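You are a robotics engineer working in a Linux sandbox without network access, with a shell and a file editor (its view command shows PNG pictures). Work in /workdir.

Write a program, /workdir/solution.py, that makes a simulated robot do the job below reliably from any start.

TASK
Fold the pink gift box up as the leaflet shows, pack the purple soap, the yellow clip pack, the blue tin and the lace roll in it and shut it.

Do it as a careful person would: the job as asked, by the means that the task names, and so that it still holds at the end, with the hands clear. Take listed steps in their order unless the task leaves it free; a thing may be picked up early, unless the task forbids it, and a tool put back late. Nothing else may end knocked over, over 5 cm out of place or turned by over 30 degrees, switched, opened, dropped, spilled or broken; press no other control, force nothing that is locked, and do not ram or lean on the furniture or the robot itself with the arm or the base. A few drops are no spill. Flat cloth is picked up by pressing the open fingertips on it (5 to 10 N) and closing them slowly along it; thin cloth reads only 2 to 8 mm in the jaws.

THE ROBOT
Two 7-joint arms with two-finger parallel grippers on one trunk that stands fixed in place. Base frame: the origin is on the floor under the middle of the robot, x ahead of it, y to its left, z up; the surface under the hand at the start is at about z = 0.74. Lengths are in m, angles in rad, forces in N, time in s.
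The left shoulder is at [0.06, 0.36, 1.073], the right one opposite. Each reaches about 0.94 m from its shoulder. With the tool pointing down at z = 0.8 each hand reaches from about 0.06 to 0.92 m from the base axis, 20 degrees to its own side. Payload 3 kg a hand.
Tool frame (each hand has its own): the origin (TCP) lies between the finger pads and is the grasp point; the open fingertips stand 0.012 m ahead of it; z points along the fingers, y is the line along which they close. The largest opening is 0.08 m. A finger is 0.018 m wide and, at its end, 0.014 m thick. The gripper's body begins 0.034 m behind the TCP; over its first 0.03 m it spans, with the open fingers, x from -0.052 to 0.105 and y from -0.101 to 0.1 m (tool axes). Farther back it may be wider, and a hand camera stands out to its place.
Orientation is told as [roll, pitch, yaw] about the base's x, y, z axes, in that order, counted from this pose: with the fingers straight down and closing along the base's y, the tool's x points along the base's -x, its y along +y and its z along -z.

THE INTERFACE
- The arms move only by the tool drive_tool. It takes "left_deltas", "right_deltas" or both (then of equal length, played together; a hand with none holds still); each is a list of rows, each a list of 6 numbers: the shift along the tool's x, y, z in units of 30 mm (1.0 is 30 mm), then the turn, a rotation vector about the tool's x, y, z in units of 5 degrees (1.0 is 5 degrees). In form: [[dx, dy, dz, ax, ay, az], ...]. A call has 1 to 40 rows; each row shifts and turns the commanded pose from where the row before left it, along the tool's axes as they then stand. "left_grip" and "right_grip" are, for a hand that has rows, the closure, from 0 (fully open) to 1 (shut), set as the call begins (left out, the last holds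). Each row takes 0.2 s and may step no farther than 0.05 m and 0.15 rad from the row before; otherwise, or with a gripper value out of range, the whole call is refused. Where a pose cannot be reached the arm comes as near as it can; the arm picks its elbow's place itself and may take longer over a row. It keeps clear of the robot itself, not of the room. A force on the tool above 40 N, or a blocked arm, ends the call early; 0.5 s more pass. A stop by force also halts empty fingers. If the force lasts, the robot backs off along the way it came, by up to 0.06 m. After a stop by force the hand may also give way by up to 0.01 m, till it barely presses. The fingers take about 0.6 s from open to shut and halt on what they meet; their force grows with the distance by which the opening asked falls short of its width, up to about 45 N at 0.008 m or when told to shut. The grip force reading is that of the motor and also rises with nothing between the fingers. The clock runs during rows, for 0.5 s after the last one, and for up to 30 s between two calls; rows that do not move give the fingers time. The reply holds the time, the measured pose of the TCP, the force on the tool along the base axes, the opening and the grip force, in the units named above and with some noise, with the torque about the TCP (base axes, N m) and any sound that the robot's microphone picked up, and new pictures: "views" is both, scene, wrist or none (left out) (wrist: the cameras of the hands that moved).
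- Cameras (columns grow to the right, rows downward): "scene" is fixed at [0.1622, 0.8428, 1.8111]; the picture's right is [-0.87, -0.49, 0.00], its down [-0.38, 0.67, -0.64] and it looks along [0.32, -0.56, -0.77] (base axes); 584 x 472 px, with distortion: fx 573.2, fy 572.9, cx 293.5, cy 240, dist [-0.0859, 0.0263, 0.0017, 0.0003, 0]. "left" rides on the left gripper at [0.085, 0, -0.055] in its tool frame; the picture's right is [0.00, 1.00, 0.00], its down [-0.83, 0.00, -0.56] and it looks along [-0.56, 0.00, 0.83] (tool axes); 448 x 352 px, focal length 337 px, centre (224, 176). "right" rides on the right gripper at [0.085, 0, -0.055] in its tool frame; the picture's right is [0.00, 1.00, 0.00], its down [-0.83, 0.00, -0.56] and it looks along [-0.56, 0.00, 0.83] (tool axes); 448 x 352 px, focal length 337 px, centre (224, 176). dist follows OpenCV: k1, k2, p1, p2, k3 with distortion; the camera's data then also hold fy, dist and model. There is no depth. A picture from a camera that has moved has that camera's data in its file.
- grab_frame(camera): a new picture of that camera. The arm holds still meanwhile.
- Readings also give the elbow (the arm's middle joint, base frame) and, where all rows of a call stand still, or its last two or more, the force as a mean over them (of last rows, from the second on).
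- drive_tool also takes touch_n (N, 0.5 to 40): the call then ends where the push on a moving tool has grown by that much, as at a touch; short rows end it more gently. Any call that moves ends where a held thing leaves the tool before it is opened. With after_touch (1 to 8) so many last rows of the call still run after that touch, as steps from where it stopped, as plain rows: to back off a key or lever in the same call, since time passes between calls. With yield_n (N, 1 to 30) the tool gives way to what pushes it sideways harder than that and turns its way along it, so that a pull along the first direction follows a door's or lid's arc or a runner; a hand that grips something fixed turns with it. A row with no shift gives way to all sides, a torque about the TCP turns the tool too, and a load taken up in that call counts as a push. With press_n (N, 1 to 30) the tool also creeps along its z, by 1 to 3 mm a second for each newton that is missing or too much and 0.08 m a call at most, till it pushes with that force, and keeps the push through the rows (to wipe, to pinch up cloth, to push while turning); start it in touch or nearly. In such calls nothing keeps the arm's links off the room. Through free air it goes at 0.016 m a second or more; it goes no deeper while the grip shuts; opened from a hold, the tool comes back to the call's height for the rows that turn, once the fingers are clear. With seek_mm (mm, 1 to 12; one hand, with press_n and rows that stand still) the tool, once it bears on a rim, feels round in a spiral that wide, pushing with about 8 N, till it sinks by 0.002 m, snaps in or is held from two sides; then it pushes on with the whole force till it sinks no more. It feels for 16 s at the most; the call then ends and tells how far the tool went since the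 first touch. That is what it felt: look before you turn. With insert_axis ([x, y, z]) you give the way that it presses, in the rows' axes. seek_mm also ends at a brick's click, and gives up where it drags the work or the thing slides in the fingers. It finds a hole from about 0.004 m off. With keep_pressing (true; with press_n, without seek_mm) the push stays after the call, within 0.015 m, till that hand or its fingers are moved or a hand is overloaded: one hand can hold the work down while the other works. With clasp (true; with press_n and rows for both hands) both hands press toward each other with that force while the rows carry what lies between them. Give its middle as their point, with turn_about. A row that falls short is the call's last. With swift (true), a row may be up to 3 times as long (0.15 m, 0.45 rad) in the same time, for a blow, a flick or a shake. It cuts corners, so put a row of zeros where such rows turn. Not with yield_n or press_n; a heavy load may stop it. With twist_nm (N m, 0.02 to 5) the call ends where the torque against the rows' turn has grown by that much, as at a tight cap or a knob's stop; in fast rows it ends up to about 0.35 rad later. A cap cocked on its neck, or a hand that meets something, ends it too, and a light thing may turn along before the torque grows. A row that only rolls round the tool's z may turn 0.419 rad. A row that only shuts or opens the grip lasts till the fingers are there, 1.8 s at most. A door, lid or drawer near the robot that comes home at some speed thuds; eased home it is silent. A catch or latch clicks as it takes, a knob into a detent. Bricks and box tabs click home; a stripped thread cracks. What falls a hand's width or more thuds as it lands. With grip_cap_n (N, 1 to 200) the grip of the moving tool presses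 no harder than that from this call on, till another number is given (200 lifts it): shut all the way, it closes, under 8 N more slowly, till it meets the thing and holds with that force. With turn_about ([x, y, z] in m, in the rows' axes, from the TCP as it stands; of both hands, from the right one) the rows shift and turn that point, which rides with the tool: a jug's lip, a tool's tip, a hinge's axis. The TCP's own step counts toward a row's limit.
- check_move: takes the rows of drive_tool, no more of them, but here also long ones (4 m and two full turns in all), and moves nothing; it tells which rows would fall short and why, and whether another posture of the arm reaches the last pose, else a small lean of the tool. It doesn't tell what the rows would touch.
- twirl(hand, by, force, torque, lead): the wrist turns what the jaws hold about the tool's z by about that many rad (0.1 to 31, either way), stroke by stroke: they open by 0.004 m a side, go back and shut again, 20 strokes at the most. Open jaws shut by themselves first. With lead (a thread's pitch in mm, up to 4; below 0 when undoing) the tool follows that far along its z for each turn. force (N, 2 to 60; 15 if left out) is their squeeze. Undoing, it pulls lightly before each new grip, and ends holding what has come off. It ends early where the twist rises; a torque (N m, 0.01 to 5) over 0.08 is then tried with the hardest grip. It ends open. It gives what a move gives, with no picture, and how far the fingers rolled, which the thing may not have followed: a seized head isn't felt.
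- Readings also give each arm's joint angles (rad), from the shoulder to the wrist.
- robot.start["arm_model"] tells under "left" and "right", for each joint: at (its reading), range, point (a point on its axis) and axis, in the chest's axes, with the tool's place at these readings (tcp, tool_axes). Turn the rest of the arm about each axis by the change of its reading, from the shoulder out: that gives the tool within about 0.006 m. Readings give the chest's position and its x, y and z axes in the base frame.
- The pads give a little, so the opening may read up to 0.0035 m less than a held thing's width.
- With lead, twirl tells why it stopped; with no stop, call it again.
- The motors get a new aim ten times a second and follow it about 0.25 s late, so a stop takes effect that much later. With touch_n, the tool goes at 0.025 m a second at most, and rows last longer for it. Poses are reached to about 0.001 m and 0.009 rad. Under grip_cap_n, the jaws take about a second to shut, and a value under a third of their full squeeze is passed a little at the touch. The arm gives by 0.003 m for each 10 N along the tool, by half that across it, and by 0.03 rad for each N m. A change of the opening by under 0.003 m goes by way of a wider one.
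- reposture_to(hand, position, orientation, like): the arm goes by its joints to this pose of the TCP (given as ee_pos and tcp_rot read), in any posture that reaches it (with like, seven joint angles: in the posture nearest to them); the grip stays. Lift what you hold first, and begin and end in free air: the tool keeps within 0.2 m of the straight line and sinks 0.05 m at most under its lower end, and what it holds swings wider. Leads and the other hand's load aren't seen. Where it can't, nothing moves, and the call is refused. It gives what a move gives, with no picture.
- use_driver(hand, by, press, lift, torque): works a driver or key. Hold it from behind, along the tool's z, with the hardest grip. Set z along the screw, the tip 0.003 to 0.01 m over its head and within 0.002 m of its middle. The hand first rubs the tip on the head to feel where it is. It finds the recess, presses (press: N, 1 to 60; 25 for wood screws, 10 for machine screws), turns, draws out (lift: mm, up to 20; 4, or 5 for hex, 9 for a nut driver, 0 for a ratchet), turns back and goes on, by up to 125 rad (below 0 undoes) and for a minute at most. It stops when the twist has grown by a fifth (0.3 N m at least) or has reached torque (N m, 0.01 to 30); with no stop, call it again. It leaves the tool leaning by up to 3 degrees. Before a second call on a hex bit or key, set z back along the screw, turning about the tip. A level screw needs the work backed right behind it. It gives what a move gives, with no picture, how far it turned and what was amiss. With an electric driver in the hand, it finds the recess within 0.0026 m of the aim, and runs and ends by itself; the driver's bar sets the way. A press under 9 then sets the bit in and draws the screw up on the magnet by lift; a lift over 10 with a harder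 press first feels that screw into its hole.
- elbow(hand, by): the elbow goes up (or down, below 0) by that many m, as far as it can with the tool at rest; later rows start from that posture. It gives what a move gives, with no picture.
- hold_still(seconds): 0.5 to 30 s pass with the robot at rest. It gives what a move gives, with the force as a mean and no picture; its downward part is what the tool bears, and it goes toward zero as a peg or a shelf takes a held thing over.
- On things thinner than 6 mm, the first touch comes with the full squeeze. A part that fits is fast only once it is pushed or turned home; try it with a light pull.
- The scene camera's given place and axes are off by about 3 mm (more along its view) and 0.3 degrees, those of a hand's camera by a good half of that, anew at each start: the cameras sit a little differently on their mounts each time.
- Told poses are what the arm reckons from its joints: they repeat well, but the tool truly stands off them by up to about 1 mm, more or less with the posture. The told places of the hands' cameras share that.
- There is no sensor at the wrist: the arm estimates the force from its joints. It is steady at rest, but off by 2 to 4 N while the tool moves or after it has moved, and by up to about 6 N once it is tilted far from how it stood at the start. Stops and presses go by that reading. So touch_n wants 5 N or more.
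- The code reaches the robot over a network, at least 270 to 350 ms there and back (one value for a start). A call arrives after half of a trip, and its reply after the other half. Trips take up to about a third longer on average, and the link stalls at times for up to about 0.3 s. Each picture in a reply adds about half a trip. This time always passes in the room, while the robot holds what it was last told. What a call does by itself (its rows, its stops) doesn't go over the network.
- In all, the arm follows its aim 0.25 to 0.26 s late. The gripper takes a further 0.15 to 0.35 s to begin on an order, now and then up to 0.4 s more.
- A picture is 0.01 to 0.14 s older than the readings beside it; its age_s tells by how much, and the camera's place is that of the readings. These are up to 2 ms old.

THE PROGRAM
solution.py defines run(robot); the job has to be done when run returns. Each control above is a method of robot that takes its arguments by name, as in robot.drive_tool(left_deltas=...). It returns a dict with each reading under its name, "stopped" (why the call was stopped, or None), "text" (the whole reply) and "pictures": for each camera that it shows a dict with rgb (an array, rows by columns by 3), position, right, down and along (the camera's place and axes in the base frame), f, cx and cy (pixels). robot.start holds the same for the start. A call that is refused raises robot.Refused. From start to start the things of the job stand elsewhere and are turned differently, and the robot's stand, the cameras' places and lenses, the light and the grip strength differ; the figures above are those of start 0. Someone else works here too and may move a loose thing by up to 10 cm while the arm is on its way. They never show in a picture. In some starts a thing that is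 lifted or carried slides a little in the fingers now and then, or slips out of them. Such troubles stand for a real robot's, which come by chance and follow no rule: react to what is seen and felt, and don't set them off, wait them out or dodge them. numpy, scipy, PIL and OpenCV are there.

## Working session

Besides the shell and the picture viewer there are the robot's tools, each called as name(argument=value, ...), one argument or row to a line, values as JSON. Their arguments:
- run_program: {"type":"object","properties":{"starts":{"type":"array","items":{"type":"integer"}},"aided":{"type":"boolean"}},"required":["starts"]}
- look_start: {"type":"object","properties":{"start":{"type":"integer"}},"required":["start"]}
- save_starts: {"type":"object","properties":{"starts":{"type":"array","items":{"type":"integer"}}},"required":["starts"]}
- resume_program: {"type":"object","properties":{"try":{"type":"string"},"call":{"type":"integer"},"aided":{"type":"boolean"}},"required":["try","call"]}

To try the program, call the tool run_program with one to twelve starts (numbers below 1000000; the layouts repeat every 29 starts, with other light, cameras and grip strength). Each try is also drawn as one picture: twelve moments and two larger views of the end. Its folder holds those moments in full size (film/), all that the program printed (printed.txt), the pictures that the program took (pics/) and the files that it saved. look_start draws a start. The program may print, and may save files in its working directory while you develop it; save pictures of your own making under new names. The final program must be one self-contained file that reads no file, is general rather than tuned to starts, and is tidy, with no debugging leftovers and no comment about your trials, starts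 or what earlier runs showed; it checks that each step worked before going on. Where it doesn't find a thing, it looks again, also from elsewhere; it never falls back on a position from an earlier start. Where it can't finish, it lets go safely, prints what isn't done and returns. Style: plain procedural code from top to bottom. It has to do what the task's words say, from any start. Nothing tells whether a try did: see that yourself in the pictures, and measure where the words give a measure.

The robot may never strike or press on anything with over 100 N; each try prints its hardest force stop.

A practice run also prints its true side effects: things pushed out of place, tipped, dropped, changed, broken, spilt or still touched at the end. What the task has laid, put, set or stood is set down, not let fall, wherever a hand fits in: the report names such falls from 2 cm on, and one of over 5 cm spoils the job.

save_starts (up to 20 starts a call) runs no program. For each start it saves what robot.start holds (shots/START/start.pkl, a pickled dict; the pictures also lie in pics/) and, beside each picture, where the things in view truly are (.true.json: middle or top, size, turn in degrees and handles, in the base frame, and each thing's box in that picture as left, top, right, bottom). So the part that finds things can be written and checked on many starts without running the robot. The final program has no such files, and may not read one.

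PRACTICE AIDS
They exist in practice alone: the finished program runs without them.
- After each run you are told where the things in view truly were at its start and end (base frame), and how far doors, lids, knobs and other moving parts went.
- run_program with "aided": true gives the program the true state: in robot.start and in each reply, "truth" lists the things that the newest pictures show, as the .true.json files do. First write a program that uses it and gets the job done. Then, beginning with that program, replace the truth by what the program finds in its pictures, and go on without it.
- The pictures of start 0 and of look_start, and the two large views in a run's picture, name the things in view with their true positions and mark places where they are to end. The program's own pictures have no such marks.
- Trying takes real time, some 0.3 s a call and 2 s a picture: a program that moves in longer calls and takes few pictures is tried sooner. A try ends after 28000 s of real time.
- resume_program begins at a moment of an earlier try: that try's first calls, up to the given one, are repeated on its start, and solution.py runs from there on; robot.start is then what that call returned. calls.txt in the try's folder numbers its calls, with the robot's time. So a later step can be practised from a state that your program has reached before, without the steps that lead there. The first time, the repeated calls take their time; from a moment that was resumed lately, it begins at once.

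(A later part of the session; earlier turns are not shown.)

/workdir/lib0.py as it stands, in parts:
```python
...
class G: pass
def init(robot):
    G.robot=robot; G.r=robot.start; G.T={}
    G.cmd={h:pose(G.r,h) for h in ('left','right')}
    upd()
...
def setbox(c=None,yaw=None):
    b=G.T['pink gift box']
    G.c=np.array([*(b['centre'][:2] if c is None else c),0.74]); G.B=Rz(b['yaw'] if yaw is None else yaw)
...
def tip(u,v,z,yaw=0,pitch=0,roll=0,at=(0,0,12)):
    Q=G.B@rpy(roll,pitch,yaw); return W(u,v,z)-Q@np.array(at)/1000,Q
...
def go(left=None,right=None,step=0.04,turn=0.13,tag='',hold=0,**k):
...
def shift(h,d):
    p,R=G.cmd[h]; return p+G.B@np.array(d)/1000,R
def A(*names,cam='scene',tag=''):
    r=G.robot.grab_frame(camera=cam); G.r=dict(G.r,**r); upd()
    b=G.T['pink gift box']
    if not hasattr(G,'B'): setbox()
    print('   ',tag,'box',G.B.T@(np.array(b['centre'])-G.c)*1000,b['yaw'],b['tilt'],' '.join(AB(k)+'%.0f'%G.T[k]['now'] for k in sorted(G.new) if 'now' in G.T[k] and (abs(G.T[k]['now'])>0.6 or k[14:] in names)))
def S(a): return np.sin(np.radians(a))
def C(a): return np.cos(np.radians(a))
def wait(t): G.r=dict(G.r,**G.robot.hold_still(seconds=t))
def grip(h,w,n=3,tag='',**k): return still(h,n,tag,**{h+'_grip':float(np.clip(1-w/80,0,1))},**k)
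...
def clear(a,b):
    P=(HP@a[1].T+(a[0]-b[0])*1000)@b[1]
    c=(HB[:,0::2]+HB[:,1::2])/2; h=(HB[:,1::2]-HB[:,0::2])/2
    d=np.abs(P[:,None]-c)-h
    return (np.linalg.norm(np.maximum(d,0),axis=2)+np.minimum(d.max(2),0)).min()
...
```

resume_program(
  try="039_start2",
  call=224,
  aided=true,
)

```text
start 2: the program ran to its end; ended at 507 s after 28 calls; force stops 0; side effects: none; picture: runs/040_start2/film.png
truly, at the start (base frame, m): pink gift box middle [0.531, 0.086, 0.741], turned -102.0 degrees; purple soap middle [0.638, -0.267, 0.757], turned 89.0 degrees; pink gift box inside top [0.533, 0.085, 0.743], turned -102.0 degrees; yellow clip pack middle [0.64, -0.183, 0.756], turned 89.0 degrees; blue tin middle [0.731, -0.184, 0.757], turned 89.0 degrees; lace roll middle [0.729, -0.268, 0.757], turned 89.0 degrees; pink gift box left back ear middle [0.644, 0.18, 0.741], turned to 0.0 degrees (shut 90.0, open 0.0); pink gift box left lid wing middle [0.729, 0.151, 0.741], turned to 0.0 degrees (shut 90.0, open 0.0); pink gift box back wall middle [0.62, 0.067, 0.741], turned to -0.0 degrees (shut 90.0, open 0.0); pink gift box left side middle [0.555, 0.199, 0.741], turned to 0.0 degrees (shut 90.0, open 0.0); pink gift box lid middle [0.704, 0.049, 0.741], turned to -0.0 degrees (shut 90.0, open 0.0); board of goods middle [0.682, -0.226, 0.744], turned 89.0 degrees; pink gift box right side middle [0.507, -0.028, 0.741], turned to 0.0 degrees (shut 90.0, open 0.0); pink gift box lid flap middle [0.784, 0.032, 0.741], turned to 0.0 degrees (shut 90.0, open 0.0); pink gift box left front ear middle [0.465, 0.218, 0.741], turned to -0.0 degrees (shut 90.0, open 0.0); pink gift box right back ear middle [0.596, -0.047, 0.741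], turned to 0.0 degrees (shut 90.0, open 0.0)
truly, at the end (base frame, m): pink gift box middle [0.398, 0.128, 0.741], turned -104.0 degrees; purple soap middle [0.638, -0.267, 0.757], turned 89.0 degrees; pink gift box inside top [0.399, 0.128, 0.743], turned -104.0 degrees; yellow clip pack middle [0.64, -0.183, 0.756], turned 89.0 degrees; blue tin middle [0.731, -0.184, 0.757], turned 89.0 degrees; lace roll middle [0.729, -0.268, 0.757], turned 89.0 degrees; pink gift box right side middle [0.376, 0.039, 0.766], turned to 89.7 degrees (shut 90.0, open 0.0); pink gift box right lid wing middle [0.51, 0.011, 0.832], turned to 90.3 degrees (shut 90.0, open 0.0); pink gift box right back ear middle [0.444, 0.051, 0.766], turned to 88.9 degrees (shut 90.0, open 0.0); pink gift box left lid wing middle [0.552, 0.179, 0.832], turned to 92.4 degrees (shut 90.0, open 0.0); pink gift box left side middle [0.42, 0.217, 0.766], turned to 90.2 degrees (shut 90.0, open 0.0); pink gift box back wall middle [0.48, 0.108, 0.758], turned to 42.6 degrees (shut 90.0, open 0.0); pink gift box lid middle [0.541, 0.093, 0.817], turned to 0.6 degrees (shut 90.0, open 0.0); pink gift box wall top middle [0.336, 0.143, 0.791], turned to 80.5 degrees (shut 90.0, open 0.0); pink gift box inner wall middle [0.34, 0.142, 0.768], turned to 98.5 degrees (shut 90.0, open 0.0); pink gift box left back ear middle [0.475, 0.175, 0.766], turned to 89.4 degrees (shut 90.0, open 0.0)
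truly, parts that move: pink gift box left back ear turns from 90 (shut) to 0 (open) degrees: 0 at the start, 0 to 89.4 on the way, 89.4 at the end; pink gift box left lid wing turns from 90 (shut) to 0 (open) degrees: 0 at the start, 0 to 92.4 on the way, 92.4 at the end; pink gift box back wall turns from 90 (shut) to 0 (open) degrees: -0 at the start, -0.1 to 87 on the way, 42.6 at the end; pink gift box left side turns from 90 (shut) to 0 (open) degrees: 0 at the start, 0 to 91.6 on the way, 90.2 at the end; pink gift box lid turns from 90 (shut) to 0 (open) degrees: -0 at the start, -0.1 to 10.2 on the way, 0.6 at the end; pink gift box right side turns from 90 (shut) to 0 (open) degrees: 0 at the start, 0 to 89.8 on the way, 89.7 at the end; pink gift box lid flap turns from 90 (shut) to 0 (open) degrees: 0 at the start, 0 to 99.5 on the way, 99.4 at the end; pink gift box left front ear turns from 90 (shut) to 0 (open) degrees: -0 at the start, -0 to -0 on the way, -0 at the end
     box [0. 0. 1.] -104.0 0 BW=42 LBE=89 LLW=92 LS=90 LF=99 RBE=89 RLW=90 RS=90
 t=460.9 | l [-200.    -1.2  150. ] F[-0.3 -1.3 -2.2] o31.7 | r [ 99.7 120.8 219.9] F[-0.3 -0.5  0.3] o31.6
 t=463.1 | l [-199.9   -0.7  150.3] F[-1.   1.2 -2.1] o31.7 | r [ -0.5 224.8  88.9] F[-0.4  0.2  1.3] o0.0
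     box [0. 0. 1.] -104.0 0 BW=42 FW=90 LLW=92 LF=99 RLW=90 RS=90 WT=80
 t=467.7 | l [-199.9   -0.4  150. ] F[-0.5 -0.6 -0.9] o31.7 | r [ -0.3  83.4 163.6] F[-0.5  1.1  1.5] o0.0
     box [  0.2 -34.    1. ] -104.0 0 BW=43 FW=90 LLW=92 LF=99 RLW=90 RS=90 WT=80
 t=471.1 | l [-199.9   -0.5  150. ] F[-0.9  0.5 -2.2] o31.7 | r [ -0.4  22.6 144.8] F[-0.7 -0.3  0.9] o0.0
     box [  0.2 -34.    1. ] -104.0 0 BW=43 FW=90 LLW=92 LF=99 RLW=90 RS=90 WT=80
 t=474.4 | l [-199.9   -0.5  150. ] F[-0.8  1.4 -2. ] o31.7 | r [ -0.3 -13.4 104.4] F[ 0.2 -1.3  1.2] o0.0
     box [  0.2 -34.    1. ] -104.0 0 BW=43 FW=90 LLW=92 LF=99 RLW=90 RS=90 WT=80
 t=476.6 | l [-200.    -0.5  150. ] F[ 0.2 -0.1 -0.2] o31.7 | r [ -0.1 -22.   78.2] F[-0.4 -0.2  1. ] o0.0
     box [  0.2 -34.    1. ] -104.0 0 BW=43 FW=90 LLW=92 LF=99 RLW=90 RS=90 WT=80
 t=478.5 | l [-199.9   -0.5  150. ] F[ 1.8 -0.1 -1.7] o31.7 | r [  0.  -23.9  63.2] F[ 0.2 -0.5  1.4] o0.0
     box [  0.2 -34.    1. ] -104.0 0 BW=43 FW=90 LLW=92 LF=99 RLW=90 RS=90 WT=80
 t=480.2 | l [-199.9   -0.5  150. ] F[ 1.2  0.4 -0.6] o31.7 | r [ -0.2 -24.6  52.1] F[ 0.3 -0.7  2.1] o0.0
     box [  0.2 -34.    1. ] -104.0 0 BW=43 FW=90 LLW=92 LF=99 RLW=90 RS=90 WT=80
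 t=482.5 | l [-200.    -0.5  150. ] F[ 1.6  1.2 -1.2] o31.7 | r [  0.5 -23.9  47.9] F[-0.6 -0.9  1.6] o0.0
     box [  0.2 -34.    1. ] -104.0 0 BW=43 FW=90 LLW=92 LF=99 RLW=90 RS=90 WT=80
     box [  0.2 -34.    1. ] -104.0 0 BW=43 FW=90 LLW=92 LF=99 RLW=90 RS=90 WT=80
 t=492.6 | l [-199.9   -0.5  150. ] F[-1.3  1.1 -2.1] o31.7 | r [ -0.3 -23.9  60.1] F[ 0.7 -1.   0.9] o0.0
     box [  0.2 -34.    1. ] -104.0 0 BW=43 FW=90 LLW=92 LF=99 RLW=90 RS=90 WT=80
 t=496.3 | l [-200.    -0.4  149.9] F[-2.5 -0.4 -2.2] o31.7 | r [  0.3 -23.6 180. ] F[ 0.4 -0.6  0.1] o0.0
     box [  0.2 -34.    1. ] -104.0 0 BW=43 FW=90 LLW=92 LF=99 RLW=90 RS=90 WT=80
     box [  0.2 -34.    1. ] -104.0 0 BW=43 FW=90 LLW=92 LF=99 RLW=90 RS=90 WT=80
 t=506.6 | l [-200.    -0.5  150. ] F[-0.   1.3  0.4] o31.7 | r [129.7   0.3 119.3] F[-0.5 -0.6  0.6] o80.0
     box [  0.2 -34.    1. ] -104.0 0 BW=43 FW=90 IW=98 LBE=89 LLW=92 LS=90 LF=99 RBE=89 RLW=90 RS=90 WT=80
```

```bash
cd /workdir; tail -8 runs/039_start2/calls.txt | tr '\n' ';'; cat > e10.py <<'EOF'
def run(robot):
    init(robot);A(); setbox()
    K,H='right','left'
    grip(K,32)
    p,R=G.cmd[K]; go(right=[(p-0.06*R[:,2],R),tip(130,120,220,270)])
    go(left=shift(H,(0,70,1)),step=0.01);go(left=shift(H,(0,0,-1)));A();setbox()
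    h=lambda z: tip(-91.5,-30-(z-28)*0.7,z,90,-35)
    k=lambda v,z: tip(0,v+9,z,270)
    go(right=[k(215,200),k(215,88)],right_grip=1);A()
    P=[k(66.6+174.5*C(a)+1.5*S(a),1.5+173*S(a)-np.interp(a,(43,90),(33,10))) for a in range(43,89,3)]
    go(right=P[:8]);A()
    go(right=P[8:]);A()
    q=lambda a,r: k(66.6+r*C(a)+1.5*S(a),50.5+r*S(a)-1.5*C(a))
    for a0,a1 in ((90,114),(114,135),(135,150),(150,165),(165,174),(174,180)):
        go(right=[q(a,np.interp(a,(90,180),(112,100))) for a in range(a0+3,a1+1,3)]);A()
        if a1==114:
            grip(H,30);go(left=[h(75),tip(-200,-50,100,60)]);A()
    go(right=k(-33,48),step=0.002,hold=2);A()
    wait(6);A(cam='scene')
    go(right=k(-33,60),step=0.002);A()
    go(right=k(-33,180),step=0.01);A()
    wait(5);A()
    go(right=tip(130,0,120,180,-20),right_grip=0);A(cam='right')
EOF
cat lib0.py e10.py > solution.py
```

```text
218 449.6 s grab_frame;219 453.2 s drive_tool;220 453.5 s grab_frame;221 455.7 s drive_tool;222 456.1 s grab_frame;223 457.6 s drive_tool;224 457.9 s grab_frame;225 459.9 s drive_tool;
```

resume_program(
  try="039_start2",
  call=220,
  aided=true,
)

```text
start 2: the program ran to its end; ended at 516 s after 39 calls; force stops 0; side effects: gift box front is still touched; picture: runs/041_start2/film.png
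truly, at the start (base frame, m): pink gift box middle [0.531, 0.086, 0.741], turned -102.0 degrees; purple soap middle [0.638, -0.267, 0.757], turned 89.0 degrees; pink gift box inside top [0.533, 0.085, 0.743], turned -102.0 degrees; yellow clip pack middle [0.64, -0.183, 0.756], turned 89.0 degrees; blue tin middle [0.731, -0.184, 0.757], turned 89.0 degrees; lace roll middle [0.729, -0.268, 0.757], turned 89.0 degrees; pink gift box left back ear middle [0.644, 0.18, 0.741], turned to 0.0 degrees (shut 90.0, open 0.0); pink gift box left lid wing middle [0.729, 0.151, 0.741], turned to 0.0 degrees (shut 90.0, open 0.0); pink gift box back wall middle [0.62, 0.067, 0.741], turned to -0.0 degrees (shut 90.0, open 0.0); pink gift box left side middle [0.555, 0.199, 0.741], turned to 0.0 degrees (shut 90.0, open 0.0); pink gift box lid middle [0.704, 0.049, 0.741], turned to -0.0 degrees (shut 90.0, open 0.0); board of goods middle [0.682, -0.226, 0.744], turned 89.0 degrees; pink gift box right side middle [0.507, -0.028, 0.741], turned to 0.0 degrees (shut 90.0, open 0.0); pink gift box lid flap middle [0.784, 0.032, 0.741], turned to 0.0 degrees (shut 90.0, open 0.0); pink gift box left front ear middle [0.465, 0.218, 0.741], turned to -0.0 degrees (shut 90.0, open 0.0); pink gift box right back ear middle [0.596, -0.047, 0.741], turned to 0.0 degrees (shut 90.0, open 0.0)
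truly, at the end (base frame, m): blue tin middle [0.731, -0.184, 0.757], turned 89.0 degrees; pink gift box right lid wing middle [0.359, 0.037, 0.831], turned to 90.3 degrees (shut 90.0, open 0.0); pink gift box left lid wing middle [0.4, 0.205, 0.831], turned to 92.3 degrees (shut 90.0, open 0.0); pink gift box lid flap middle [0.416, 0.113, 0.871], turned to 99.8 degrees (shut 90.0, open 0.0); pink gift box lid middle [0.39, 0.119, 0.816], turned to 6.3 degrees (shut 90.0, open 0.0); board of goods middle [0.682, -0.226, 0.744], turned 89.0 degrees
truly, parts that move: pink gift box left back ear turns from 90 (shut) to 0 (open) degrees: 0 at the start, 0 to 90 on the way, 89.9 at the end; pink gift box left lid wing turns from 90 (shut) to 0 (open) degrees: 0 at the start, 0 to 92.4 on the way, 92.3 at the end; pink gift box back wall turns from 90 (shut) to 0 (open) degrees: -0 at the start, -0.1 to 90.5 on the way, 38.3 at the end; pink gift box left side turns from 90 (shut) to 0 (open) degrees: 0 at the start, 0 to 91.6 on the way, 89.9 at the end; pink gift box lid turns from 90 (shut) to 0 (open) degrees: -0 at the start, -0.1 to 22.6 on the way, 6.3 at the end; pink gift box right side turns from 90 (shut) to 0 (open) degrees: 0 at the start, 0 to 89.8 on the way, 89.7 at the end; pink gift box lid flap turns from 90 (shut) to 0 (open) degrees: 0 at the start, 0 to 108.2 on the way, 99.8 at the end; pink gift box left front ear turns from 90 (shut) to 0 (open) degrees: -0 at the start, -0 to -0 on the way, -0 at the end
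 0.2 -1.   2. ] -104.0 0 BW=62 LBE=89 LLW=92 LS=90 L=2 LF=100 RBE=89 RLW=90 RS=90
 t=470.4 | l [-91.4 -30.7  28.4] F[-1.1 -0.6 -2.4] o2.8 | r [ -0.9  82.5 163.1] F[-1.   0.4  0.5] o0.0
     box [ 0.2 -1.   2. ] -104.0 0 BW=84 LBE=89 LLW=92 LS=90 L=6 LF=100 RBE=89 RLW=90 RS=90
 t=473.4 | l [-91.2 -30.8  28.4] F[-0.6 -0.4 -1.1] o2.6 | r [ -0.8  32.3 151.3] F[-1.   1.6  1.4] o0.0
     box [ 0.2 -1.   2. ] -104.0 0 BW=90 LBE=90 LLW=92 LS=90 L=23 LF=100 RBE=90 RLW=90 RS=90
 t=475.7 | l [-91.4 -30.7  28.3] F[-0.8  1.  -3.1] o29.6 | r [ -0.6  32.4 151.1] F[-0.3  0.5  1. ] o0.0
 t=478.3 | l [-199.5  -49.8   99.4] F[ 0.5 -1.4 -1. ] o29.6 | r [ -0.5  32.4 151.2] F[ 0.3 -0.1  0.8] o0.0
     box [  -1.  -123.9    1. ] -111.0 0 BW=56 LLW=92 L=9 LF=100 RLW=90
 t=481.0 | l [-200.   -49.3   99.6] F[ 0.8 -0.1 -1. ] o29.6 | r [ -0.5   1.6 127.1] F[ 0.5 -0.5  0.7] o0.0
     box [  -1.  -123.9    1. ] -111.0 0 BW=51 LLW=92 L=8 LF=100 RLW=90
 t=483.3 | l [-200.   -49.3   99.6] F[-0.3  0.5 -1.2] o29.6 | r [ -0.7 -14.  104. ] F[0.  0.7 0.9] o0.0
     box [  -1.  -123.9    1. ] -111.0 0 BW=48 LLW=92 L=8 LF=100 RLW=90
 t=485.6 | l [-200.   -49.4   99.7] F[-2.4 -0.1 -2.8] o29.6 | r [ -1.  -22.5  78.3] F[-0.2 -0.6  2.1] o0.0
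     box [  -1.  -123.9    1. ] -111.0 0 BW=39 LLW=92 L=7 LF=108 RLW=90
 t=487.5 | l [-200.   -49.4   99.6] F[-2.2  0.4 -1.6] o29.6 | r [ -1.1 -24.6  62.8] F[-0.1 -0.8  0.4] o0.0
     box [  -1.  -123.9    1. ] -111.0 0 BW=38 LLW=92 L=7 LF=107 RLW=90
 t=489.2 | l [-200.   -49.4   99.6] F[-1.   0.7 -1.2] o29.6 | r [ -0.6 -24.9  52.3] F[ 0.2 -0.1  1.3] o0.0
     box [  -1.  -123.9    1. ] -111.0 0 BW=37 LLW=92 L=7 LF=102 RLW=90
 t=491.5 | l [-200.   -49.4   99.6] F[-1.9 -0.2 -1.2] o29.6 | r [ -0.5 -24.5  48.6] F[-0.1 -0.1  2. ] o0.0
     box [  -1.  -123.9    1. ] -111.0 0 BW=37 LLW=92 L=6 LF=100 RLW=90
     box [  -1.  -123.9    1. ] -111.0 0 BW=37 LLW=92 L=6 LF=100 RLW=90
 t=501.5 | l [-200.   -49.4   99.6] F[-0.9 -1.3 -2.3] o29.6 | r [ -0.3 -24.6  60. ] F[0.  0.4 0.8] o0.0
     box [  -1.  -123.9    1. ] -111.0 0 BW=37 LLW=92 L=6 LF=100 RLW=90
 t=505.4 | l [-200.   -49.3   99.6] F[-0.4  1.3 -0.4] o29.6 | r [ -0.4 -24.  179.9] F[-1.2 -0.5  0. ] o0.0
     box [  -1.  -123.9    1. ] -111.0 0 BW=38 LLW=92 L=6 LF=100 RLW=90
     box [  -1.  -123.9    1. ] -111.0 0 BW=38 LLW=92 L=6 LF=100 RLW=90
 t=515.8 | l [-199.9  -49.5   99.7] F[-0.1 -0.  -2.9] o29.6 | r [129.6  -0.2 119.2] F[-0.7 -0.5  0.7] o80.0
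     box [  -1.  -123.9    1. ] -111.0 0 LLW=92 L=6 LF=100 RLW=90
```

```bash
cd /workdir; cut -c1-170 runs/041_start2/printed.txt | grep -E "box|SHORT|STOP|heard" | head -12
```

```text
     box [0. 0. 1.] -104.0 0 BW=52 LBE=89 LLW=92 LS=90 L=3 LF=99 RBE=89 RLW=90 RS=90
     box [ 0.  70.1  2. ] -104.0 0 BW=42 LBE=89 LLW=92 LS=90 LF=99 RBE=89 RLW=90 RS=90
     box [0. 0. 2.] -104.0 0 BW=42 LBE=89 LLW=92 LS=90 LF=99 RBE=89 RLW=90 RS=90
     box [ 0.2 -1.   2. ] -104.0 0 BW=62 LBE=89 LLW=92 LS=90 L=2 LF=100 RBE=89 RLW=90 RS=90
     box [ 0.2 -1.   2. ] -104.0 0 BW=84 LBE=89 LLW=92 LS=90 L=6 LF=100 RBE=89 RLW=90 RS=90
     box [ 0.2 -1.   2. ] -104.0 0 BW=90 LBE=90 LLW=92 LS=90 L=23 LF=100 RBE=90 RLW=90 RS=90
     box [  -1.  -123.9    1. ] -111.0 0 BW=56 LLW=92 L=9 LF=100 RLW=90
     box [  -1.  -123.9    1. ] -111.0 0 BW=51 LLW=92 L=8 LF=100 RLW=90
     box [  -1.  -123.9    1. ] -111.0 0 BW=48 LLW=92 L=8 LF=100 RLW=90
     box [  -1.  -123.9    1. ] -111.0 0 BW=39 LLW=92 L=7 LF=108 RLW=90
     box [  -1.  -123.9    1. ] -111.0 0 BW=38 LLW=92 L=7 LF=107 RLW=90
     box [  -1.  -123.9    1. ] -111.0 0 BW=37 LLW=92 L=7 LF=102 RLW=90
```

```bash
cd /workdir; cat > e10.py <<'EOF'
def run(robot):
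    init(robot);A(); setbox()
    K,H='right','left'
    go(right=tip(100,120,220,270),left=tip(-200,0,150,45))
    h=lambda z: tip(-94,-38,z,0,-32)
    go(left=h(80),left_grip=1-24/80);go(left=h(54),step=0.01);go(left=h(44),step=0.003,hold=1);A()
    k=lambda v,z: tip(20,v+9,z,270)
    go(right=[k(215,200),k(215,88)],right_grip=1);A()
    P=[k(66.6+174.5*C(a)+1.5*S(a),1.5+173*S(a)-np.interp(a,(43,90),(33,10))) for a in range(43,89,3)]
    go(right=P);A()
    q=lambda a,r: k(66.6+r*C(a)+1.5*S(a),50.5+r*S(a)-1.5*C(a))
    print([round(clear(h(51),q(a,105))) for a in (120,135,150,165)])
    for a0,a1 in ((90,120),(120,144),(144,156),(156,165),(165,174),(174,180)):
        go(right=[q(a,np.interp(a,(90,180),(112,100))) for a in range(a0+3,a1+1,3)]);A()
        if a1==144:
            go(left=[tip(-100,-38,58,0,-32),tip(-200,-20,100,0,-20)]);A()
    go(right=k(-33,48),step=0.002,hold=2);A()
    wait(6);A(cam='scene')
    go(right=k(-33,60),step=0.002);A()
    go(right=k(-33,180),step=0.01);A()
    wait(5);A()
    go(right=tip(130,0,120,180,-20),right_grip=0);A(cam='right')
EOF
cat lib0.py e10.py > solution.py
```

```text
(no output)
```

resume_program(
  try="039_start2",
  call=224,
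  aided=true,
)

```text
start 2: the program ran to its end; ended at 517 s after 36 calls; force stops 0; side effects: gift box lid is still touched; gift box flap is still touched; picture: runs/042_start2/film.png
truly, at the start (base frame, m): pink gift box middle [0.531, 0.086, 0.741], turned -102.0 degrees; purple soap middle [0.638, -0.267, 0.757], turned 89.0 degrees; pink gift box inside top [0.533, 0.085, 0.743], turned -102.0 degrees; yellow clip pack middle [0.64, -0.183, 0.756], turned 89.0 degrees; blue tin middle [0.731, -0.184, 0.757], turned 89.0 degrees; lace roll middle [0.729, -0.268, 0.757], turned 89.0 degrees; pink gift box left back ear middle [0.644, 0.18, 0.741], turned to 0.0 degrees (shut 90.0, open 0.0); pink gift box left lid wing middle [0.729, 0.151, 0.741], turned to 0.0 degrees (shut 90.0, open 0.0); pink gift box back wall middle [0.62, 0.067, 0.741], turned to -0.0 degrees (shut 90.0, open 0.0); pink gift box left side middle [0.555, 0.199, 0.741], turned to 0.0 degrees (shut 90.0, open 0.0); pink gift box lid middle [0.704, 0.049, 0.741], turned to -0.0 degrees (shut 90.0, open 0.0); board of goods middle [0.682, -0.226, 0.744], turned 89.0 degrees; pink gift box right side middle [0.507, -0.028, 0.741], turned to 0.0 degrees (shut 90.0, open 0.0); pink gift box lid flap middle [0.784, 0.032, 0.741], turned to 0.0 degrees (shut 90.0, open 0.0); pink gift box left front ear middle [0.465, 0.218, 0.741], turned to -0.0 degrees (shut 90.0, open 0.0); pink gift box right back ear middle [0.596, -0.047, 0.741], turned to 0.0 degrees (shut 90.0, open 0.0)
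truly, at the end (base frame, m): pink gift box middle [0.371, 0.064, 0.752], turned -126.0 degrees; purple soap middle [0.638, -0.267, 0.757], turned 89.0 degrees; pink gift box inside top [0.372, 0.063, 0.754], turned -126.0 degrees; yellow clip pack middle [0.64, -0.183, 0.756], turned 89.0 degrees; blue tin middle [0.731, -0.184, 0.757], turned 89.0 degrees; lace roll middle [0.729, -0.268, 0.757], turned 89.0 degrees; pink gift box lid flap middle [0.441, 0.013, 0.86], turned to 99.2 degrees (shut 90.0, open 0.0); pink gift box right lid wing middle [0.395, -0.061, 0.804], turned to 90.3 degrees (shut 90.0, open 0.0); pink gift box lid middle [0.46, -0.001, 0.803], turned to 94.1 degrees (shut 90.0, open 0.0); pink gift box right back ear middle [0.387, -0.027, 0.766], turned to 89.1 degrees (shut 90.0, open 0.0); pink gift box right side middle [0.32, -0.013, 0.777], turned to 89.7 degrees (shut 90.0, open 0.0); pink gift box back wall middle [0.444, 0.011, 0.741], turned to 9.3 degrees (shut 90.0, open 0.0); pink gift box wall top middle [0.326, 0.095, 0.812], turned to 80.6 degrees (shut 90.0, open 0.0); pink gift box left lid wing middle [0.496, 0.08, 0.805], turned to 90.5 degrees (shut 90.0, open 0.0); pink gift box left back ear middle [0.462, 0.077, 0.766], turned to 88.9 degrees (shut 90.0, open 0.0); pink gift box inner wall middle [0.326, 0.096, 0.788], turned to 98.5 degrees (shut 90.0, open 0.0)
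truly, parts that move: pink gift box left back ear turns from 90 (shut) to 0 (open) degrees: 0 at the start, 0 to 90 on the way, 88.9 at the end; pink gift box left lid wing turns from 90 (shut) to 0 (open) degrees: 0 at the start, 0 to 92.4 on the way, 90.5 at the end; pink gift box back wall turns from 90 (shut) to 0 (open) degrees: -0 at the start, -0 to 90.5 on the way, 9.3 at the end; pink gift box left side turns from 90 (shut) to 0 (open) degrees: 0 at the start, 0 to 90.2 on the way, 89.9 at the end; pink gift box lid turns from 90 (shut) to 0 (open) degrees: -0 at the start, -0 to 94.1 on the way, 94.1 at the end; pink gift box right side turns from 90 (shut) to 0 (open) degrees: 0 at the start, 0 to 89.7 on the way, 89.7 at the end; pink gift box lid flap turns from 90 (shut) to 0 (open) degrees: 0 at the start, 0 to 99.6 on the way, 99.2 at the end; pink gift box left front ear turns from 90 (shut) to 0 (open) degrees: -0 at the start, -0 to -0 on the way, -0 at the end
0.8 -0.3 16.3] o23.8 | r [ 20.5  23.2 144.7] F[-0.2  0.5  1. ] o0.0
     box [ 0.2 -1.   2. ] -104.0 0 BW=90 FW=90 LBE=90 LLW=92 LS=90 L=29 LF=100 RBE=90 RLW=90 RS=90 WT=80
 t=480.1 | l [-94.  -37.9  49.4] F[-1.4 -2.4 16.3] o22.9 | r [ 20.5  -3.2 121.1] F[ 7.   8.7 19. ] o0.0
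     box [ 1.5 -1.7  1. ] -105.0 0 BW=90 FW=90 LBE=90 LLW=92 LS=90 L=49 LF=100 RBE=90 RLW=90 RS=90 WT=81
 t=482.2 | l [-199.6  -20.8  100.5] F[ 0.4  2.  -1.4] o23.8 | r [ 19.9  -7.8 113.6] F[ 0.8 -0.9  3.4] o0.0
     box [ 1.  -3.9  1. ] -107.0 0 BW=90 FW=90 IW=98 LBE=90 LLW=91 LS=90 L=51 LF=100 RBE=90 RLW=90 RS=90 WT=81
 t=484.3 | l [-199.6  -20.8  100.5] F[ 0.1  2.1 -3.2] o23.8 | r [ 20.  -17.9  93.8] F[ 0.  -0.1  4. ] o0.0
     box [ 2.2 -4.6  1. ] -108.0 0 BW=90 FW=90 IW=98 LLW=90 LS=90 L=64 LF=100 RBE=90 RLW=90 RS=90 WT=81
 t=486.2 | l [-199.6  -20.7  100.5] F[-0.5  0.5 -1.2] o23.8 | r [ 20.3 -22.6  78.6] F[-0.8  0.1  1.6] o0.0
     box [ 2.2 -4.6  1. ] -107.0 0 BW=90 FW=90 LBE=90 LLW=90 LS=90 L=73 LF=99 RBE=90 RLW=90 RS=90 WT=81
 t=488.1 | l [-199.6  -20.8  100.5] F[-0.9  0.9 -0.7] o23.8 | r [ 20.  -24.3  63.2] F[ 0.7 -0.7  3.4] o0.0
     box [ 2.9 -3.4  1. ] -107.0 0 BW=90 FW=90 IW=98 LLW=90 LS=90 L=83 LF=99 RBE=90 RLW=90 RS=90 WT=81
 t=489.8 | l [-199.6  -20.8  100.5] F[-0.1  0.8 -0.8] o23.8 | r [ 20.  -24.4  52.5] F[-0.3  0.4  2.1] o0.0
     box [ 2.7 -2.4  1. ] -107.0 0 BW=90 FW=90 IW=98 LLW=90 LS=90 L=89 LF=99 RBE=90 RLW=90 RS=90 WT=81
 t=492.1 | l [-199.6  -20.8  100.5] F[-1.8  2.  -0.9] o23.8 | r [ 19.9 -24.3  48.8] F[-0.3  0.4  2.9] o0.0
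     box [ 2.7 -2.4  1. ] -107.0 0 BW=90 FW=90 IW=98 LLW=90 LS=90 L=92 LF=99 RBE=90 RLW=90 RS=90 WT=81
     box [ 2.7 -2.4  1. ] -107.0 0 BW=90 FW=90 IW=98 LLW=90 LS=90 L=92 LF=99 RBE=90 RLW=90 RS=90 WT=81
 t=502.2 | l [-199.6  -20.8  100.5] F[-0.6  0.  -1.9] o23.8 | r [ 20.2 -23.6  60.3] F[ 0.  -0.5  0.8] o0.0
     box [ 2.9 -3.4  1. ] -108.0 0 BW=88 FW=90 IW=98 LLW=90 LS=90 L=86 LF=99 RBE=90 RLW=90 RS=90 WT=81
 t=505.9 | l [-199.6  -20.7  100.4] F[-0.1  2.  -1.4] o23.8 | r [ 20.8 -23.6 179.4] F[-0.4  0.4  0.9] o0.0
     box [  0.2 -42.2   1. ] -110.0 0 BW=52 IW=98 LBE=89 LLW=90 LS=90 L=55 LF=99 RBE=88 RLW=90 RS=90 WT=81
     box [  0.2 -42.2   1. ] -110.0 0 BW=52 IW=98 LBE=89 LLW=90 LS=90 L=55 LF=99 RBE=88 RLW=90 RS=90 WT=81
 t=516.2 | l [-199.7  -20.9  100.5] F[ 0.   0.2 -2.1] o23.8 | r [129.    2.9 125.7] F[-5.7  1.8 12.5] o80.0
     box [ 68.9 -44.7  12. ] -126.0 9 BW=9 FW=90 IW=98 LBE=89 LLW=90 L=94 LF=99 RBE=89 RLW=90 RS=90 WT=81
```

```bash
cd /workdir; cut -c1-170 runs/042_start2/printed.txt | head -20
```

```text
     box [0. 0. 1.] -104.0 0 BW=42 FW=90 LBE=89 LLW=92 LS=90 LF=99 RBE=89 RLW=90 RS=90 WT=80
 t=461.0 | l [-199.6   -0.7  149.6] F[-1.5 -0.8 -2. ] o31.7 | r [ 99.9 120.7 220. ] F[ 0.1 -0.1  0.3] o31.6
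 t=463.4 | l [-93.1 -38.2  79.9] F[-1.3  1.1 -0.4] o23.8 | r [100.  120.6 219.7] F[-0.2 -0.4  0.7] o31.6
 t=464.9 | l [-93.3 -38.1  53.9] F[-1.8  1.7 -0.2] o23.8 | r [ 99.9 120.6 219.8] F[-0.5 -1.3  0.5] o31.6
 t=466.7 | l [-93.6 -37.9  49.8] F[-1.5 -4.5 16.8] o23.8 | r [100.1 120.4 219.9] F[-0.7 -1.1  0. ] o31.6
     box [0. 0. 2.] -104.0 0 BW=42 FW=90 LBE=89 LLW=92 LS=90 LF=99 RBE=89 RLW=90 RS=90 WT=80
 t=469.4 | l [-93.6 -37.7  49.8] F[-1.7 -1.8 17. ] o23.8 | r [ 19.8 224.   88.6] F[-0.2 -0.5  0.8] o0.0
     box [0. 0. 2.] -104.0 0 BW=42 FW=90 LBE=89 LLW=92 LS=90 LF=99 RBE=89 RLW=90 RS=90 WT=80
 t=473.9 | l [-93.7 -37.5  49.7] F[-3.2  0.3 16.2] o23.8 | r [ 20.2  83.6 163.3] F[-0.   0.2  1.3] o0.0
     box [0. 0. 2.] -104.0 0 BW=84 FW=90 LBE=89 LLW=92 LS=90 L=6 LF=100 RBE=89 RLW=90 RS=90 WT=80
[42, 24, 13, 0]
 t=477.2 | l [-93.6 -37.4  49.7] F[-0.8 -0.3 16.3] o23.8 | r [ 20.5  23.2 144.7] F[-0.2  0.5  1. ] o0.0
     box [ 0.2 -1.   2. ] -104.0 0 BW=90 FW=90 LBE=90 LLW=92 LS=90 L=29 LF=100 RBE=90 RLW=90 RS=90 WT=80
 t=480.1 | l [-94.  -37.9  49.4] F[-1.4 -2.4 16.3] o22.9 | r [ 20.5  -3.2 121.1] F[ 7.   8.7 19. ] o0.0
     box [ 1.5 -1.7  1. ] -105.0 0 BW=90 FW=90 LBE=90 LLW=92 LS=90 L=49 LF=100 RBE=90 RLW=90 RS=90 WT=81
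 t=482.2 | l [-199.6  -20.8  100.5] F[ 0.4  2.  -1.4] o23.8 | r [ 19.9  -7.8 113.6] F[ 0.8 -0.9  3.4] o0.0
     box [ 1.  -3.9  1. ] -107.0 0 BW=90 FW=90 IW=98 LBE=90 LLW=91 LS=90 L=51 LF=100 RBE=90 RLW=90 RS=90 WT=81
 t=484.3 | l [-199.6  -20.8  100.5] F[ 0.1  2.1 -3.2] o23.8 | r [ 20.  -17.9  93.8] F[ 0.  -0.1  4. ] o0.0
     box [ 2.2 -4.6  1. ] -108.0 0 BW=90 FW=90 IW=98 LLW=90 LS=90 L=64 LF=100 RBE=90 RLW=90 RS=90 WT=81
 t=486.2 | l [-199.6  -20.7  100.5] F[-0.5  0.5 -1.2] o23.8 | r [ 20.3 -22.6  78.6] F[-0.8  0.1  1.6] o0.0
```

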